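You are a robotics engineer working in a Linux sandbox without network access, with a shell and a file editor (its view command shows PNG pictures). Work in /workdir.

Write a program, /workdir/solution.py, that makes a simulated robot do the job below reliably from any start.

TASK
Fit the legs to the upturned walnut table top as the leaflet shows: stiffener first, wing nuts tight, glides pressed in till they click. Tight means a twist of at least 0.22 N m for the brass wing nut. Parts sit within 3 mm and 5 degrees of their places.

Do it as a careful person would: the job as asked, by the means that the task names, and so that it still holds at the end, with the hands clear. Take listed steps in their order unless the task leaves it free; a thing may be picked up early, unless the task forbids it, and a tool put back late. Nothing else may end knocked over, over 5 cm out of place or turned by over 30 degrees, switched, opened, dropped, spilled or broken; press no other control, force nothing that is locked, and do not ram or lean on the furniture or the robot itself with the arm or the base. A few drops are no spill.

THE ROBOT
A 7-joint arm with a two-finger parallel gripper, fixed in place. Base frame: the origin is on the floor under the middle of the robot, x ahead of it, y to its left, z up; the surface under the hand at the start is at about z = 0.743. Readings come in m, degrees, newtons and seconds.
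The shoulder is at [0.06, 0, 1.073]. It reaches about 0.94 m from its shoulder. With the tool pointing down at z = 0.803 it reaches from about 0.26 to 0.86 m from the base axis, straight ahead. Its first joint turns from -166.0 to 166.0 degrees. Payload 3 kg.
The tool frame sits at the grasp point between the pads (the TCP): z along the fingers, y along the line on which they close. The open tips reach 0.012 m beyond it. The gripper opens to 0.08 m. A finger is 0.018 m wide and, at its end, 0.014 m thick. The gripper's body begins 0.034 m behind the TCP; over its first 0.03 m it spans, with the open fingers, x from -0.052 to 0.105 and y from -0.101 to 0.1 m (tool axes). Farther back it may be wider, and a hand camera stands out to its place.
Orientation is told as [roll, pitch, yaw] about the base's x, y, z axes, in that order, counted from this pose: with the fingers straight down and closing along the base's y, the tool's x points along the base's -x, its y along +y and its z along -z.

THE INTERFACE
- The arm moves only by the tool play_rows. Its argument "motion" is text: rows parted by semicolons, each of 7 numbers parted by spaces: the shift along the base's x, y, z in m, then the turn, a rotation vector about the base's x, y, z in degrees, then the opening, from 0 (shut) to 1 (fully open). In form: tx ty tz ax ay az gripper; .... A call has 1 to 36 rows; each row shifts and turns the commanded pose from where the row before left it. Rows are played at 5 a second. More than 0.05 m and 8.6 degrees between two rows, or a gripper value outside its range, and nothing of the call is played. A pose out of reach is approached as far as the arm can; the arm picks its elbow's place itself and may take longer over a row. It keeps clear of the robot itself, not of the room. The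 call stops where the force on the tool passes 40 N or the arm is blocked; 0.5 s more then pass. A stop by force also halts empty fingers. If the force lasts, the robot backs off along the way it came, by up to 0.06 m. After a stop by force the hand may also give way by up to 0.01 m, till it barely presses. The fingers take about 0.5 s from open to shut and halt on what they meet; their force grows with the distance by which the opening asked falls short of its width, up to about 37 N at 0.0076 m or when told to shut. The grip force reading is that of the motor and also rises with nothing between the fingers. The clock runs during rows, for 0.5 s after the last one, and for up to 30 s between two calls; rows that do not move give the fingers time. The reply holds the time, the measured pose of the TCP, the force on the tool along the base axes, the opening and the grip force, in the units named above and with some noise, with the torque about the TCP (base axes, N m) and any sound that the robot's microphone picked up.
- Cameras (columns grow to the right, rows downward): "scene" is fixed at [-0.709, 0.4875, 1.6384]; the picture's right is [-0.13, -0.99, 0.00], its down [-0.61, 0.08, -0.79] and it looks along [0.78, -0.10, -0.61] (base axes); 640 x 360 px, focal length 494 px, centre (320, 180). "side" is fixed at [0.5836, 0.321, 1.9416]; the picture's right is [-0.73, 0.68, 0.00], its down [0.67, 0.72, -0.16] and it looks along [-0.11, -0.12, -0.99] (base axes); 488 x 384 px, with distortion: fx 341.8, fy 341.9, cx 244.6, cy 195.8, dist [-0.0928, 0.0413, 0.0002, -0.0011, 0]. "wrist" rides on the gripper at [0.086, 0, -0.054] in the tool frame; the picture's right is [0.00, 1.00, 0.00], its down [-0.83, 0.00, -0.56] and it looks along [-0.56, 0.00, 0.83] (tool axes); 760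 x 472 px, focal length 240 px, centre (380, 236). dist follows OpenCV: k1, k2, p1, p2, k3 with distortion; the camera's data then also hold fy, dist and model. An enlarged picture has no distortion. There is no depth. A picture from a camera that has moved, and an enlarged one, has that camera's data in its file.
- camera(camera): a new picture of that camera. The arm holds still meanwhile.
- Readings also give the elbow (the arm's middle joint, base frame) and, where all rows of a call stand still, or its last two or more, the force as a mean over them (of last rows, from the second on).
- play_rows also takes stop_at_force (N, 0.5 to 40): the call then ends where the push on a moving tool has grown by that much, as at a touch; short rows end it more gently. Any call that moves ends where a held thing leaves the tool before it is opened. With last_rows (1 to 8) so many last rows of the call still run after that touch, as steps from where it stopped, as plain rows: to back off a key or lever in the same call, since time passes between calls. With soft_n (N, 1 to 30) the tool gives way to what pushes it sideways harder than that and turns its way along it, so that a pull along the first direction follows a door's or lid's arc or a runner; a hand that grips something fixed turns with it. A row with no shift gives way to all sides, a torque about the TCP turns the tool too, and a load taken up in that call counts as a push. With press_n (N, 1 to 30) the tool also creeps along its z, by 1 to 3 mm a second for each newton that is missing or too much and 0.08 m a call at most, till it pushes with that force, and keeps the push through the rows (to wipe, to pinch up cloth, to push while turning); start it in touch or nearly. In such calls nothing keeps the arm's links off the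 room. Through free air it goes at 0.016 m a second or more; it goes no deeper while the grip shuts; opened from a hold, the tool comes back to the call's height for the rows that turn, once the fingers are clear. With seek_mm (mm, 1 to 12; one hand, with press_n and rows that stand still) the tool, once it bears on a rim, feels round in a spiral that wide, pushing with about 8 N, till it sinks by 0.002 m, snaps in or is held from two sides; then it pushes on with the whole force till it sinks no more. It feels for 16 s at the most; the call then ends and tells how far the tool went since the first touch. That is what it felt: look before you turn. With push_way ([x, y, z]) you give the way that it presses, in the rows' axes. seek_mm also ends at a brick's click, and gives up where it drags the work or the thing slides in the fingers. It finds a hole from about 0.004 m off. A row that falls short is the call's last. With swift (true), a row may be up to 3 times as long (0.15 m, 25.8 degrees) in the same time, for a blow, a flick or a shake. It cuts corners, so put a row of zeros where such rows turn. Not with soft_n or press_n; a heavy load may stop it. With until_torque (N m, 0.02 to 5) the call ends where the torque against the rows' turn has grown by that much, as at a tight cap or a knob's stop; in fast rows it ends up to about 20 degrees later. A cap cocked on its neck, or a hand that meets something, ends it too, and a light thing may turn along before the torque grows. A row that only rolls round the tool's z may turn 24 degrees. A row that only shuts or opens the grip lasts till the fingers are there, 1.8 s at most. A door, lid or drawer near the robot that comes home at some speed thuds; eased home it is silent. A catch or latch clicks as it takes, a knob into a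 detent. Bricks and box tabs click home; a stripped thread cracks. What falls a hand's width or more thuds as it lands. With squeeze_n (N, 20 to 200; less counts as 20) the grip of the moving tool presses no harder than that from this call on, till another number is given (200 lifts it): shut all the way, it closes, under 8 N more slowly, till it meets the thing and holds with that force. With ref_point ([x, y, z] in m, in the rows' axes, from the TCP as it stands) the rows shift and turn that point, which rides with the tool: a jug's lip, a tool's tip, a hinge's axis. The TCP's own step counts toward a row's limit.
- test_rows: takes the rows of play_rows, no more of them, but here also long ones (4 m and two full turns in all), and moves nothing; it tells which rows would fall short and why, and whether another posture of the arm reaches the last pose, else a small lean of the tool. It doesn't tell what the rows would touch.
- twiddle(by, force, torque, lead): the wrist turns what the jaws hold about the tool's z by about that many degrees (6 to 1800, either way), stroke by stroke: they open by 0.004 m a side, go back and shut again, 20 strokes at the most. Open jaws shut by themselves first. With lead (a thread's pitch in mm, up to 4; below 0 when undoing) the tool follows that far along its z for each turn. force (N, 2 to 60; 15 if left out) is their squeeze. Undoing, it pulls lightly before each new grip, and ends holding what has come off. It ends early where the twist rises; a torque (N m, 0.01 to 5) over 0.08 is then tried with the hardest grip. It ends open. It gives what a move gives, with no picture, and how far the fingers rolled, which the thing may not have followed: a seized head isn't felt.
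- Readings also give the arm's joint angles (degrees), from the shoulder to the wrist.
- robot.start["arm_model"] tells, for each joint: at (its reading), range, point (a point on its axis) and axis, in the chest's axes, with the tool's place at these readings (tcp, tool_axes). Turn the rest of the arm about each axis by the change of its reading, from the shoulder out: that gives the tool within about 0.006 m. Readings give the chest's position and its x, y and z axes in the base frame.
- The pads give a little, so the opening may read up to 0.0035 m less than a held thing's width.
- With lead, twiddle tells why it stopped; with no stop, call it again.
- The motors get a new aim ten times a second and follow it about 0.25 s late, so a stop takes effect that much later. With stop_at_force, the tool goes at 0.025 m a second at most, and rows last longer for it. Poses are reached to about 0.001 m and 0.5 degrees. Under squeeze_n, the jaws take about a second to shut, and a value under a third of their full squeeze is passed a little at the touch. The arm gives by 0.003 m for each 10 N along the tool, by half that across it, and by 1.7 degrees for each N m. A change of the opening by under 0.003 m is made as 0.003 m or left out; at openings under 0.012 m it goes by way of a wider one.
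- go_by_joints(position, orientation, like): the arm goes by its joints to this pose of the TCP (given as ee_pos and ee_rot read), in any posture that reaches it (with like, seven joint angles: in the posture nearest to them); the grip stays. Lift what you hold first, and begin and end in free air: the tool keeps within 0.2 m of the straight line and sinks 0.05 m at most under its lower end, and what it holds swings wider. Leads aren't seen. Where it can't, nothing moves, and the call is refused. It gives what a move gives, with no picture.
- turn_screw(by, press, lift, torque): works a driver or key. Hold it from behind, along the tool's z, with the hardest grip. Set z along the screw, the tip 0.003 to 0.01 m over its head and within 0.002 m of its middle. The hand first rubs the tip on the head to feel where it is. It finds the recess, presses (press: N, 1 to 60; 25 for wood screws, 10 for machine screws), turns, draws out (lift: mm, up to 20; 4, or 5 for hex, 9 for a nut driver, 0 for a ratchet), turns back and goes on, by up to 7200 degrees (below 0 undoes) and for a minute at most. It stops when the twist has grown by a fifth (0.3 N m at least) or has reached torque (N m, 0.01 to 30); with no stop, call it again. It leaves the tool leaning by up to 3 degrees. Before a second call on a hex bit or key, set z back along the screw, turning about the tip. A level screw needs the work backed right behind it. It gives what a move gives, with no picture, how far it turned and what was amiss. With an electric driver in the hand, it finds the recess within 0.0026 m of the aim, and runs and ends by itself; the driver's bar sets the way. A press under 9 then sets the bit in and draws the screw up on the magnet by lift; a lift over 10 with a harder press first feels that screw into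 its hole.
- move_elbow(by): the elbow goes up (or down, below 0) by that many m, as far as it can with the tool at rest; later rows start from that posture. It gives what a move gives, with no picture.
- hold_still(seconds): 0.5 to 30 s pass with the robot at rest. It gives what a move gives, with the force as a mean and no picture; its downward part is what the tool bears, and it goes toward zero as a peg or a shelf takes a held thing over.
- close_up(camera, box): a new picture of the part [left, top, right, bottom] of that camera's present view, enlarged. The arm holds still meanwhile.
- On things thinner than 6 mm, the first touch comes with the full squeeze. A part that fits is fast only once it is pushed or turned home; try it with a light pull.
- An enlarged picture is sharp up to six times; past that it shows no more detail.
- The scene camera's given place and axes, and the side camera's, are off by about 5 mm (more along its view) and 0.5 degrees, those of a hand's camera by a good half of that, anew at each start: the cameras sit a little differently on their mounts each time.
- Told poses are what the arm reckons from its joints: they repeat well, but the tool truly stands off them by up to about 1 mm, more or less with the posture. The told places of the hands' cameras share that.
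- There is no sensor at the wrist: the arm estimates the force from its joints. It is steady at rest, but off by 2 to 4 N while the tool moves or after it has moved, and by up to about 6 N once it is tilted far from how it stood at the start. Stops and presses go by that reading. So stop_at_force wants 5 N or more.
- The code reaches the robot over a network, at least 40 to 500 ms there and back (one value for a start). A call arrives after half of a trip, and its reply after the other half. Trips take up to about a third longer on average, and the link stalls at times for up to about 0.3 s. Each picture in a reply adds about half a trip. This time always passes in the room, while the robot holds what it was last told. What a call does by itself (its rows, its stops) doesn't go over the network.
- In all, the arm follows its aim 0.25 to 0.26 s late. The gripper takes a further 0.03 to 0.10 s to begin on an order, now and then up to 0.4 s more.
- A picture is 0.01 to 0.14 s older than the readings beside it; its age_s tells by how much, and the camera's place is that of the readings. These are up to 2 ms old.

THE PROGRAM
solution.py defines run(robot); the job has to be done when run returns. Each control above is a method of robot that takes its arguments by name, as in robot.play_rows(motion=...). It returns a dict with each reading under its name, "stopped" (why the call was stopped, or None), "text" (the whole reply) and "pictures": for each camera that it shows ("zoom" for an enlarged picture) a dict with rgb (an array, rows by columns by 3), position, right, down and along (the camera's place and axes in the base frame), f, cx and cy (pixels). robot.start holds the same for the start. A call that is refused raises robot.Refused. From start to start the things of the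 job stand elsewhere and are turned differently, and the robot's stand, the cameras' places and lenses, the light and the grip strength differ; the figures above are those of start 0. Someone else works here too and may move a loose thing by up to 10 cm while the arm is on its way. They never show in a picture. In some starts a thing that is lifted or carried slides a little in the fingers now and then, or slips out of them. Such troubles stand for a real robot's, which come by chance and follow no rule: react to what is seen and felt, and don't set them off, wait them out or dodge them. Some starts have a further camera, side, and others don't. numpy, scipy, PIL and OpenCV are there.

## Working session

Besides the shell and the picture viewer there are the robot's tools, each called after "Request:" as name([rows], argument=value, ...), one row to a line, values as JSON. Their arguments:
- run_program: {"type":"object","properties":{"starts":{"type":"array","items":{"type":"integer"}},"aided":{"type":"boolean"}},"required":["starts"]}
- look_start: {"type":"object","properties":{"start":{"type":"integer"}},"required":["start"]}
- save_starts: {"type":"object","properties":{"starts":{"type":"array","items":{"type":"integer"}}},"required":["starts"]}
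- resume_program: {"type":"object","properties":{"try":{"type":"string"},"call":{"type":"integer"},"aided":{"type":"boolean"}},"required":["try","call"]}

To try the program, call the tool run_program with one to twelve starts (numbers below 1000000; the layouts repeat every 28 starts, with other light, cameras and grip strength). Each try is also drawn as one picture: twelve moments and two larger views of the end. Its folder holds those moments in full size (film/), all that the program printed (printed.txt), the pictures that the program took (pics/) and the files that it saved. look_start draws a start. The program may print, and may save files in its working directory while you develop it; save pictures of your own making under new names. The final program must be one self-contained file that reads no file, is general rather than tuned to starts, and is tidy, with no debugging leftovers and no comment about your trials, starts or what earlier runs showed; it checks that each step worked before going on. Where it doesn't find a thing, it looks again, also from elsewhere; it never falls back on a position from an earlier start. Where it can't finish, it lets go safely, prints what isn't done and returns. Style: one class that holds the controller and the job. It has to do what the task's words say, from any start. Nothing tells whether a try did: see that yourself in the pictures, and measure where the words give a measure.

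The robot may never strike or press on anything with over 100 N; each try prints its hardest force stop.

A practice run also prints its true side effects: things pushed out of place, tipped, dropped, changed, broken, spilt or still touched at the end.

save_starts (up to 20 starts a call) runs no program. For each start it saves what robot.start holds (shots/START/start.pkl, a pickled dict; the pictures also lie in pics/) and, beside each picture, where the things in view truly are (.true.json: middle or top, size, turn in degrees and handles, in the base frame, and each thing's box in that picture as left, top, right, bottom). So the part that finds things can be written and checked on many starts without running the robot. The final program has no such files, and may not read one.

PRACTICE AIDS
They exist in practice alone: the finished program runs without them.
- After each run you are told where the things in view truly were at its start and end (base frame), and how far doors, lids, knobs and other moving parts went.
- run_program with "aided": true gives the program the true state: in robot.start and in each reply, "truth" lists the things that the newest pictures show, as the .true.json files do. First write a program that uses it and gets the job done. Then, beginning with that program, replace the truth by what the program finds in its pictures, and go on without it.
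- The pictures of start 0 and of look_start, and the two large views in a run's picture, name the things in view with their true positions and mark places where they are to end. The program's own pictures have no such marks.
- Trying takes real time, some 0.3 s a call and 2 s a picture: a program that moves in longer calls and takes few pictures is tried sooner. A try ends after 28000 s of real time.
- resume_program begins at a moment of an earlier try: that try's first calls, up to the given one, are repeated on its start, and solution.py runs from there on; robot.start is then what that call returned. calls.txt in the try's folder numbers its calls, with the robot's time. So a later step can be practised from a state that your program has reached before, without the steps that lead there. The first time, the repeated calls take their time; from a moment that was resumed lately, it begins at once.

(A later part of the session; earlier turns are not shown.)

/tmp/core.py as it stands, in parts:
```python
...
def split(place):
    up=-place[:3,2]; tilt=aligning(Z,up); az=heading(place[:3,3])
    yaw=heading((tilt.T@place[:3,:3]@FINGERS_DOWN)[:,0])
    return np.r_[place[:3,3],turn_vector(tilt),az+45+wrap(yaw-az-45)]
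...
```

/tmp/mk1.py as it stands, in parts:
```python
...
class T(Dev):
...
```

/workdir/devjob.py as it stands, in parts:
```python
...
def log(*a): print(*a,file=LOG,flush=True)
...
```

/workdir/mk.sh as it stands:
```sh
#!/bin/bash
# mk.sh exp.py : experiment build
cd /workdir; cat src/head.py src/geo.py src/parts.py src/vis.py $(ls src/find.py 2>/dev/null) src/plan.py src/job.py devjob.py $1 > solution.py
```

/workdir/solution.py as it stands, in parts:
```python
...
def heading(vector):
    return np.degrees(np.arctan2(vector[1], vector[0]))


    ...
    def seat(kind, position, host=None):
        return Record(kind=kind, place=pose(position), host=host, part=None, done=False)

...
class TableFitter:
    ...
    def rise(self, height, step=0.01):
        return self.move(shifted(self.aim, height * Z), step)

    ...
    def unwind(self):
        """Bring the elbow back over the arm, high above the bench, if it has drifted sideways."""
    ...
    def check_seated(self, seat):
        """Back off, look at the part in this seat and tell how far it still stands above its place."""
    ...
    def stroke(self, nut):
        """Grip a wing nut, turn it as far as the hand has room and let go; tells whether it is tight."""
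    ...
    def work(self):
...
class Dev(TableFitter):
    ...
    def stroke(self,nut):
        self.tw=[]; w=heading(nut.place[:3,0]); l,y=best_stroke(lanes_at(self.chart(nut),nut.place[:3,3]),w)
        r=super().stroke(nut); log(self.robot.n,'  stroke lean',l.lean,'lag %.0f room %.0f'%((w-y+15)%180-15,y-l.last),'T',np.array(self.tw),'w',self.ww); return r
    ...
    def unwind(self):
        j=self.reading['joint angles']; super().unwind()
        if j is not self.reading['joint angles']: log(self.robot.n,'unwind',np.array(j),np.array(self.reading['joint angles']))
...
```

Request:
run_program(starts=[70,71,72,22])

```text
start 70: the program ran to its end; ended at 458 s after 267 calls; force stops 0; side effects: none; picture: runs/066_start70/film.png
truly, at the start (base frame, m): steel stiffener middle [0.798, -0.326, 0.747], turned -37.0 degrees; steel leg frame middle [0.5, 0.345, 0.8], turned -91.0 degrees; steel leg frame middle [0.461, -0.215, 0.8], turned -86.0 degrees; wide washer middle [0.43, 0.462, 0.767], turned -91.0 degrees; wide washer middle [0.49, 0.461, 0.767], turned -91.0 degrees; wide washer middle [0.55, 0.46, 0.767], turned -91.0 degrees; wide washer middle [0.61, 0.46, 0.767], turned -91.0 degrees; brass wing nut middle [0.532, -0.291, 0.75], turned 10.0 degrees; white glide middle [0.685, 0.537, 0.75], turned -64.0 degrees; white glide middle [0.69, 0.424, 0.75], turned 168.0 degrees; brass wing nut middle [0.447, -0.382, 0.75], turned -13.0 degrees; white glide middle [0.34, 0.555, 0.75], turned 76.0 degrees; brass wing nut middle [0.72, -0.094, 0.75], turned 101.0 degrees; white glide middle [0.363, 0.447, 0.75], turned 21.0 degrees; fittings holder middle [0.52, 0.489, 0.753], turned -91.0 degrees; walnut table top middle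 [0.5, 0.08, 0.766], turned -90.0 degrees
truly, at the end (base frame, m): steel stiffener middle [0.798, -0.326, 0.747], turned -37.0 degrees; steel leg frame middle [0.5, 0.345, 0.8], turned -91.0 degrees; steel leg frame middle [0.461, -0.215, 0.8], turned -86.0 degrees; wide washer middle [0.43, 0.462, 0.767], turned -91.0 degrees; wide washer middle [0.49, 0.461, 0.767], turned -91.0 degrees; wide washer middle [0.55, 0.46, 0.767], turned -91.0 degrees; wide washer middle [0.61, 0.46, 0.767], turned -91.0 degrees; brass wing nut middle [0.532, -0.291, 0.75], turned 10.0 degrees; white glide middle [0.687, 0.537, 0.749], turned 88.0 degrees; white glide middle [0.692, 0.422, 0.749], turned -11.0 degrees; brass wing nut middle [0.447, -0.382, 0.75], turned -13.0 degrees; white glide middle [0.543, 0.078, 0.784], turned 101.0 degrees; brass wing nut middle [0.72, -0.094, 0.75], turned 101.0 degrees; white glide middle [0.462, 0.083, 0.784], turned -90.0 degrees; walnut table top middle [0.5, 0.08, 0.766], turned -90.0 degrees; leaflet middle [0.863, 0.104, 0.873], turned -92.0 degrees

start 71: the program ran to its end; ended at 160 s after 90 calls; force stops 1, the hardest at 40 N; side effects: none; picture: runs/066_start71/film.png
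truly, at the start (base frame, m): steel stiffener middle [0.614, 0.165, 0.747], turned 49.0 degrees; steel leg frame middle [0.162, 0.598, 0.8], turned -49.0 degrees; steel leg frame middle [0.623, 0.293, 0.8], turned 138.0 degrees; wide washer middle [-0.016, 0.617, 0.767], turned -58.0 degrees; wide washer middle [0.035, 0.649, 0.767], turned -58.0 degrees; wide washer middle [0.085, 0.682, 0.767], turned -58.0 degrees; wide washer middle [0.136, 0.714, 0.767], turned -58.0 degrees; brass wing nut middle [0.641, 0.001, 0.75], turned 78.0 degrees; white glide middle [0.336, 0.755, 0.75], turned -76.0 degrees; brass wing nut middle [0.742, 0.296, 0.75], turned 139.0 degrees; white glide middle [0.117, 0.4, 0.75], turned -46.0 degrees; brass wing nut middle [0.438, 0.136, 0.75], turned 145.0 degrees; white glide middle [0.199, 0.764, 0.75], turned -57.0 degrees; brass wing nut middle [0.516, 0.147, 0.75], turned -68.0 degrees; white glide middle [0.266, 0.764, 0.75], turned 65.0 degrees; walnut table top middle [0.368, 0.41, 0.766], turned -45.0 degrees
truly, at the end (base frame, m): steel stiffener middle [0.614, 0.165, 0.747], turned 49.0 degrees; steel leg frame middle [0.162, 0.598, 0.8], turned -49.0 degrees; steel leg frame middle [0.623, 0.293, 0.8], turned 138.0 degrees; wide washer middle [-0.016, 0.617, 0.767], turned -58.0 degrees; wide washer middle [0.035, 0.649, 0.767], turned -58.0 degrees; wide washer middle [0.085, 0.682, 0.767], turned -58.0 degrees; wide washer middle [0.136, 0.714, 0.767], turned -58.0 degrees; brass wing nut middle [0.641, 0.001, 0.75], turned 78.0 degrees; white glide middle [0.336, 0.755, 0.75], turned -76.0 degrees; brass wing nut middle [0.742, 0.296, 0.75], turned 139.0 degrees; white glide middle [0.14, 0.386, 0.75], turned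 162.0 degrees; brass wing nut middle [0.438, 0.136, 0.75], turned 145.0 degrees; white glide middle [0.202, 0.764, 0.749], turned 125.0 degrees; brass wing nut middle [0.516, 0.147, 0.75], turned -68.0 degrees; white glide middle [0.266, 0.764, 0.75], turned 65.0 degrees; fittings holder middle [0.045, 0.689, 0.753], turned -58.0 degrees

start 72: the program ran to its end; ended at 403 s after 258 calls; force stops 0; side effects: none; picture: runs/066_start72/film.png
truly, at the start (base frame, m): steel stiffener middle [0.647, 0.207, 0.747], turned 53.0 degrees; steel leg frame middle [0.164, 0.57, 0.8], turned -48.0 degrees; steel leg frame middle [0.565, 0.226, 0.8], turned -44.0 degrees; wide washer middle [0.072, 0.592, 0.767], turned -44.0 degrees; wide washer middle [0.114, 0.635, 0.767], turned -44.0 degrees; wide washer middle [0.156, 0.678, 0.767], turned -44.0 degrees; wide washer middle [0.197, 0.721, 0.767], turned -44.0 degrees; brass wing nut middle [0.536, 0.012, 0.75], turned -7.0 degrees; white glide middle [0.084, 0.814, 0.75], turned -177.0 degrees; brass wing nut middle [0.654, 0.066, 0.75], turned -9.0 degrees; white glide middle [0.003, 0.541, 0.75], turned -157.0 degrees; brass wing nut middle [0.716, 0.194, 0.75], turned 56.0 degrees; white glide middle [0.288, 0.77, 0.75], turned -113.0 degrees; brass wing nut middle [0.508, 0.062, 0.75], turned 18.0 degrees; white glide middle [0.019, 0.747, 0.75], turned -11.0 degrees; walnut table top middle [0.368, 0.41, 0.766], turned -45.0 degrees
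truly, at the end (base frame, m): steel stiffener middle [0.647, 0.207, 0.747], turned 53.0 degrees; steel leg frame middle [0.164, 0.57, 0.8], turned -48.0 degrees; steel leg frame middle [0.565, 0.226, 0.8], turned -44.0 degrees; wide washer middle [0.072, 0.592, 0.767], turned -44.0 degrees; wide washer middle [0.114, 0.635, 0.767], turned -44.0 degrees; wide washer middle [0.156, 0.678, 0.767], turned -44.0 degrees; wide washer middle [0.197, 0.721, 0.767], turned -44.0 degrees; brass wing nut middle [0.536, 0.012, 0.75], turned -7.0 degrees; white glide middle [0.087, 0.817, 0.749], turned -68.0 degrees; brass wing nut middle [0.654, 0.066, 0.75], turned -9.0 degrees; white glide middle [0.335, 0.373, 0.78], turned 7.0 degrees; brass wing nut middle [0.716, 0.194, 0.75], turned 56.0 degrees; white glide middle [0.29, 0.773, 0.749], turned 82.0 degrees; brass wing nut middle [0.508, 0.062, 0.75], turned 18.0 degrees; white glide middle [0.4, 0.438, 0.784], turned -60.0 degrees; walnut table top middle [0.368, 0.41, 0.766], turned -45.0 degrees

start 22: the program ran to its end; ended at 383 s after 215 calls; force stops 0; side effects: none; picture: runs/066_start22/film.png
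truly, at the start (base frame, m): steel stiffener middle [0.537, -0.284, 0.747], turned -11.0 degrees; steel leg frame middle [0.481, 0.349, 0.8], turned -86.0 degrees; steel leg frame middle [0.496, -0.191, 0.8], turned -92.0 degrees; wide washer middle [0.421, 0.457, 0.767], turned -92.0 degrees; wide washer middle [0.481, 0.455, 0.767], turned -92.0 degrees; wide washer middle [0.541, 0.453, 0.767], turned -92.0 degrees; wide washer middle [0.601, 0.451, 0.767], turned -92.0 degrees; brass wing nut middle [0.334, -0.37, 0.75], turned 42.0 degrees; white glide middle [0.337, 0.468, 0.75], turned 54.0 degrees; brass wing nut middle [0.504, -0.365, 0.75], turned 29.0 degrees; white glide middle [0.388, 0.555, 0.75], turned 95.0 degrees; brass wing nut middle [0.417, -0.381, 0.75], turned 42.0 degrees; white glide middle [0.691, 0.221, 0.75], turned 163.0 degrees; brass wing nut middle [0.326, -0.282, 0.75], turned -164.0 degrees; white glide middle [0.684, 0.412, 0.75], turned 113.0 degrees; walnut table top middle [0.5, 0.08, 0.766], turned -90.0 degrees
truly, at the end (base frame, m): steel stiffener middle [0.537, -0.284, 0.747], turned -11.0 degrees; steel leg frame middle [0.481, 0.349, 0.8], turned -86.0 degrees; steel leg frame middle [0.496, -0.191, 0.8], turned -92.0 degrees; wide washer middle [0.421, 0.457, 0.767], turned -92.0 degrees; wide washer middle [0.481, 0.455, 0.767], turned -92.0 degrees; wide washer middle [0.541, 0.453, 0.767], turned -92.0 degrees; wide washer middle [0.601, 0.451, 0.767], turned -92.0 degrees; brass wing nut middle [0.334, -0.37, 0.75], turned 42.0 degrees; white glide middle [0.543, 0.079, 0.784], turned 79.0 degrees; brass wing nut middle [0.504, -0.365, 0.75], turned 29.0 degrees; white glide middle [0.413, 0.604, 0.753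], turned 154.0 degrees; brass wing nut middle [0.417, -0.381, 0.75], turned 42.0 degrees; white glide middle [0.693, 0.219, 0.749], turned -36.0 degrees; brass wing nut middle [0.326, -0.282, 0.75], turned -164.0 degrees; white glide middle [0.684, 0.412, 0.75], turned 113.0 degrees; walnut table top middle [0.5, 0.08, 0.766], turned -90.0 degrees
```

```bash
cd /workdir; grep -h "no lean\|TOPPLED\|PHI\|RESULT\|FAILED\|no grip\|lost\|again\|no makeshift\|shut" runs/066_start*/log.txt | sed 's/pos.*Tz//; s/  */ /g' | cut -c1-110 | tr '\n' ';' | sed 's/TOPPLED/\n/g'
```

```text
69 shut -0.13 w 0.0244 ;no grip;97 shut 0.08 w 0.0 ;FAILED the fingers haven't got hold of the part;122 shut 0.26 w 0.0248 ;no grip;151 shut 0.19 w 0.0248 ;178 shut 0.1 w 0.0248 ;
 [-374.1 -157.3 -18. ] yaw -70 tilt 89.8;PHI 120;204 shut 0.23 w 0.0239 ;RESULT [ 2.7 53.5 13.3] yaw -11 tilt 89.8;72 shut -0.22 w 0.025 ;no grip;98 shut -0.2 w 0.025 ;126 shut -0.1 w 0.025 ;
 [-357.8 -128.1 -18.6] yaw -50 tilt 89.8;PHI 80;152 shut -0.18 w 0.0203 ;RESULT [ -3.4 -27.3 13.3] yaw -0 tilt 90.0;176 shut -0.39 w 0.025 ;no grip;202 shut 0.12 w 0.0247 ;228 shut -0.16 w 0.025 ;
 [-468.8 -146.8 -17.5] yaw -30 tilt 89.8;PHI 100;256 shut -0.07 w 0.0203 ;RESULT [ 0.1 53. 13.6] yaw 11 tilt 90.1;FAILED the part is no longer where it was;77 shut 0.08 w 0.025 ;no grip;no grip;no grip;59 shut -0.02 w 0.0252 ;85 shut -0.17 w 0.0248 ;
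 [-482.2 6.5 -18. ] yaw -15 tilt 89.8;PHI 100;111 shut -0.11 w 0.0216 ;RESULT [ 5.8 53.5 14.2] yaw -15 tilt 89.8;138 shut -0.27 w 0.0252 ;no grip;164 shut 0.06 w 0.0252 ;no grip;193 shut -0.18 w 0.0248 ;219 shut -0.21 w 0.0248 ;
 [-337.9 -160.7 -18.2] yaw -75 tilt 89.6;PHI 70;245 shut 0.06 w 0.0232 ;RESULT [ 4. -56.7 2.9] yaw -169 tilt 47.3;
```

```bash
cd /workdir; for d in runs/062_start* runs/064_start26; do echo "$(basename $d) snaps $(grep -c snap $d/log.txt) cracks $(grep -c crack $d/log.txt) thud $(grep -c thud $d/log.txt)"; python3 - $d <<'E'
import sys,re
last=None; out=[]
for l in open(sys.argv[1]+'/log.txt'):
    if ' stroke lean' in l: last=l
    if ('MOVE' in l) and last:
        m=re.search(r'lean (\S+) lag (\S+) room (\S+) T \[(.*)\] w (\S+)',last); T=m.group(4).split()
        out.append('lag%s w%.0f T%s'%(m.group(2),float(m.group(5))*1e3,','.join(T[-3:]))); last=None
print('   ',' | '.join(out))
E
done
```

```text
062_start68 snaps 4 cracks 0 thud 0
    lag61 w16 T0.42,0.45 | lag26 w15 T0.1,0.53,0.6 | lag23 w15 T0.17,0.47,0.42 | lag63 w36 T0.26,0.55,0.48
062_start69 snaps 4 cracks 0 thud 0
    lag23 w14 T0.03,0.39,0.45 | lag62 w18 T0.33,0.81 | lag53 w14 T0.46,0.68 | lag26 w14 T0.21,0.47,0.45
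062_start70 snaps 4 cracks 0 thud 0
    lag26 w15 T0.3,0.44,0.47 | lag25 w15 T0.26,0.54,0.34 | lag55 w23 T0.24,0.53,0.55 | lag62 w34 T0.36,0.43,0.46
062_start71 snaps 4 cracks 0 thud 0
    lag63 w32 T0.24,0.46,0.55 | lag24 w14 T0.25,0.48,0.39 | lag54 w16 T0.19,0.44,0.61 | lag24 w15 T0.22,0.49,0.51
062_start72 snaps 4 cracks 0 thud 0
    lag25 w16 T0.33,0.34,0.5 | lag61 w15 T0.22,0.4,0.44 | lag23 w16 T0.39,0.41,0.51 | lag64 w33 T0.28,0.46,0.5
062_start73 snaps 4 cracks 0 thud 0
    lag25 w14 T0.34,0.41,0.58 | lag65 w35 T0.1,0.11,0.72 | lag62 w32 T0.36,0.46,0.71 | lag66 w35 T0.14,0.09,0.62
062_start74 snaps 4 cracks 0 thud 0
    lag24 w14 T0.39,0.41,0.61 | lag26 w15 T0.23,0.28,0.69 | lag24 w14 T0.31,0.5,0.61 | lag58 w21 T0.43,0.48
062_start75 snaps 4 cracks 0 thud 0
    lag24 w15 T0.33,0.34,0.5 | lag61 w28 T0.26,0.72 | lag24 w15 T0.23,0.44,0.46 | lag61 w34 T0.44,0.57
062_start76 snaps 4 cracks 0 thud 0
    lag24 w15 T0.3,0.43,0.49 | lag62 w23 T0.39,0.33,0.51 | lag24 w14 T0.34,0.32,0.56 | lag24 w14 T0.23,0.37,0.49
062_start77 snaps 4 cracks 0 thud 0
    lag25 w14 T0.04,0.43,0.49 | lag25 w14 T0.14,0.5,0.6 | lag24 w14 T0.38,0.4,0.48 | lag24 w14 T-0.05,0.39,0.55
062_start84 snaps 4 cracks 0 thud 0
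    lag23 w14 T0.32,0.43,0.56 | lag72 w36 T0.08,0.48,0.41 | lag25 w14 T0.31,0.42,0.43 | lag26 w14 T0.34,0.47,0.51
062_start92 snaps 4 cracks 0 thud 0
    lag25 w15 T0.28,0.38,0.47 | lag25 w15 T0.42,0.38,0.56 | lag25 w14 T0.18,0.34,0.51 | lag23 w15 T0.17,0.47,0.61
064_start26 snaps 4 cracks 0 thud 0
    lag24 w14 T0.23,0.36,0.48 | lag65 w18 T0.14,0.33,0.52 | lag23 w14 T0.27,0.45,0.43 | lag23 w14 T0.4,0.4,0.44
```

```bash
cd /workdir; for s in 73 75 69; do echo "== $s"; awk '/>> tighten/{p=1} /MOVE/{p=0} p' runs/062_start$s/log.txt | grep "tighten\|stroke\|refind nut" | sed 's/ | 2nd.*//; s/ tilt.*//; s/refind nut OK//; s/  */ /g; s/>> tighten nut.*/\n--/' | cut -c1-150 | tr '\n' ';' | sed 's/--/\n/g'; echo; done
```

```text
== 73
303 ;
;312 [-144.9 -39.9 6.4] yaw 125;326 stroke lean 0 lag 25 room 57 T [0.07 0.1 0.21 0.26 0.34 0.46 0.37 0.34 0.41 0.58] w 0.0144;329 [-144.8 -39.4 7.5] yaw 106;353 ;
;362 [-144.5 40.8 5.9] yaw 46;369 stroke lean -32 lag 65 room 24 T [0.1 0.11 0.72] w 0.0351;372 [-144.4 39.3 7.5] yaw -160;415 ;
;424 [145. -40.6 7.4] yaw -146;431 stroke lean 32 lag 62 room 135 T [0.36 0.46 0.71] w 0.0325;434 [144.6 -40.1 6.3] yaw -173;460 ;
;469 [144.8 39.2 7.7] yaw 48;476 stroke lean -32 lag 66 room 30 T [0.14 0.09 0.62] w 0.0349;479 [145.1 38.9 7.5] yaw -164;
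== 75
282 ;
;291 [-145.2 -39.4 6. ] yaw 122;303 stroke lean 0 lag 24 room 54 T [0.1 0.07 0.34 0.33 0.34 0.5 ] w 0.0147;306 [-145.1 -41.5 4.5] yaw 107;344 ;
;353 [-145. 39.4 6.1] yaw -167;359 stroke lean 0 lag 61 room 87 T [0.26 0.72] w 0.0276;362 [-144.9 40.3 5.9] yaw 170;386 ;
;395 [143.7 -39.2 4.7] yaw 124;403 stroke lean 0 lag 24 room 57 T [0.18 0.23 0.44 0.46] w 0.015;406 [144.9 -39.8 7.5] yaw 108;434 ;
;443 [144.7 40.6 6.2] yaw -133;458 stroke lean -32 lag 64 room 27 T [-0.05 0.21 0.47 0.29 0.14 0.27 0.44 0.22 0.37 0.45 0.27] w 0.0371;461 [144.4 40.7 6.3] yaw -154;468 stroke lean -12 lag 61 room 114 T [0.44 0.57] w 0.0339;471 [144.8 40. 6.2] yaw -153;
== 69
278 ;
;287 [-145.3 -40. 6.4] yaw 120;297 stroke lean 0 lag 23 room 54 T [0. 0.03 0.39 0.45] w 0.014;300 [-145.2 -41.5 5. ] yaw 109;324 ;
;333 [-144.2 40.2 7.4] yaw -166;339 stroke lean 0 lag 62 room 87 T [0.33 0.81] w 0.018;342 [-144.6 41.1 5.1] yaw 163;366 ;
;375 [145.7 -40.3 6.4] yaw 121;381 stroke lean 0 lag 53 room 27 T [0.46 0.68] w 0.0145;384 [145.7 -41.9 4.7] yaw 98;410 ;
;419 [145.6 40.9 4.8] yaw 105;431 stroke lean -12 lag 26 room 48 T [ 0.24 -0.11 0.21 0.47 0.45] w 0.0145;434 [145.5 38.5 7.7] yaw 78;
```

```bash
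cd /workdir; python3 - <<'E'
import re,glob,numpy as np
rows=[]
for d in sorted(glob.glob('runs/05[478]_*')+glob.glob('runs/062_*')+['runs/064_start26']):
    cur=None
    for l in open(d+'/log.txt'):
        if '>> tighten' in l: cur=dict(d=d[5:],y=None,turn=0,st=[],stroke=False,spin=False)
        elif cur is None: continue
        elif 'STOP' in l and 'w 0.08' in l: cur['spin']=True
        elif ' stroke lean' in l: cur['stroke']=True; cur['st'].append(re.sub(r'\s+',' ',l.split('stroke')[1].strip()))
        elif 'refind nut OK' in l:
            y=float(re.search(r'yaw (\S+)',l).group(1))
            if cur['stroke'] and cur['y'] is not None: cur['turn']+=(cur['y']-y+20)%180-20
            cur['y']=y; cur['stroke']=False
        elif 'MOVE' in l: rows.append(cur); cur=None
t=np.array([r['turn'] for r in rows if r['spin']]); print(len(rows),len(t),np.percentile(t,[0,2,10,25,50,75,90,100]))
for r in rows:
    if r['turn']<10 : print(r['d'],r['turn'],r['spin'],r['st'])
E
```

```text
126 44 [ 8.   10.58 12.9  20.75 25.   28.25 32.7  43.  ]
054_start16 8.0 False ['lean 0 lag 25 room 51 T [0.19 0.25 0.54 0.56] w 0.0143']
054_start16 0.0 False ['lean -32 lag 66 room 30 T [0.58] w 0.0353']
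054_start21 2.0 False ['lean -22 lag 24 room 57 T [0.49 0.58] w 0.014']
062_start72 0 False ['lean -12 lag 61 room 48 T [0.38 0.22 0.4 0.44] w 0.0152']
062_start77 8.0 True ['lean 0 lag 25 room 54 T [0.07 0.04 0.43 0.49] w 0.0141']
```

```bash
cd /workdir; cat > /tmp/ver.py <<'E'
class V(Dev):
    checked=False
    def advance(self,seat):
        if seat.kind=='glide' and not self.checked:
            self.checked=True
            for s in self.seats:
                if s.kind=='nut':
                    try:
                        self.unwind(); y=heading(s.part.place[:3,0]); r=self.stroke(s.part); self.check_seated(s)
                        log('VERIFY',r,'turned %.0f'%((y-heading(s.part.place[:3,0])+20)%180-20),np.array(self.tw))
                    except Setback as e: log('VERIFY failed',e); self.rise(0.06)
        super().advance(seat)
def run(robot):
    c=V(robot); c.limit=12
    try: c.work()
    except Exception: s=traceback.format_exc(); log(s); print(s[-200:])
    log('END')
E
./mk.sh /tmp/ver.py; python3 -c "import ast;ast.parse(open('solution.py').read())"; awk 'length>120' src/*.py | wc -l
```

```text
0
```

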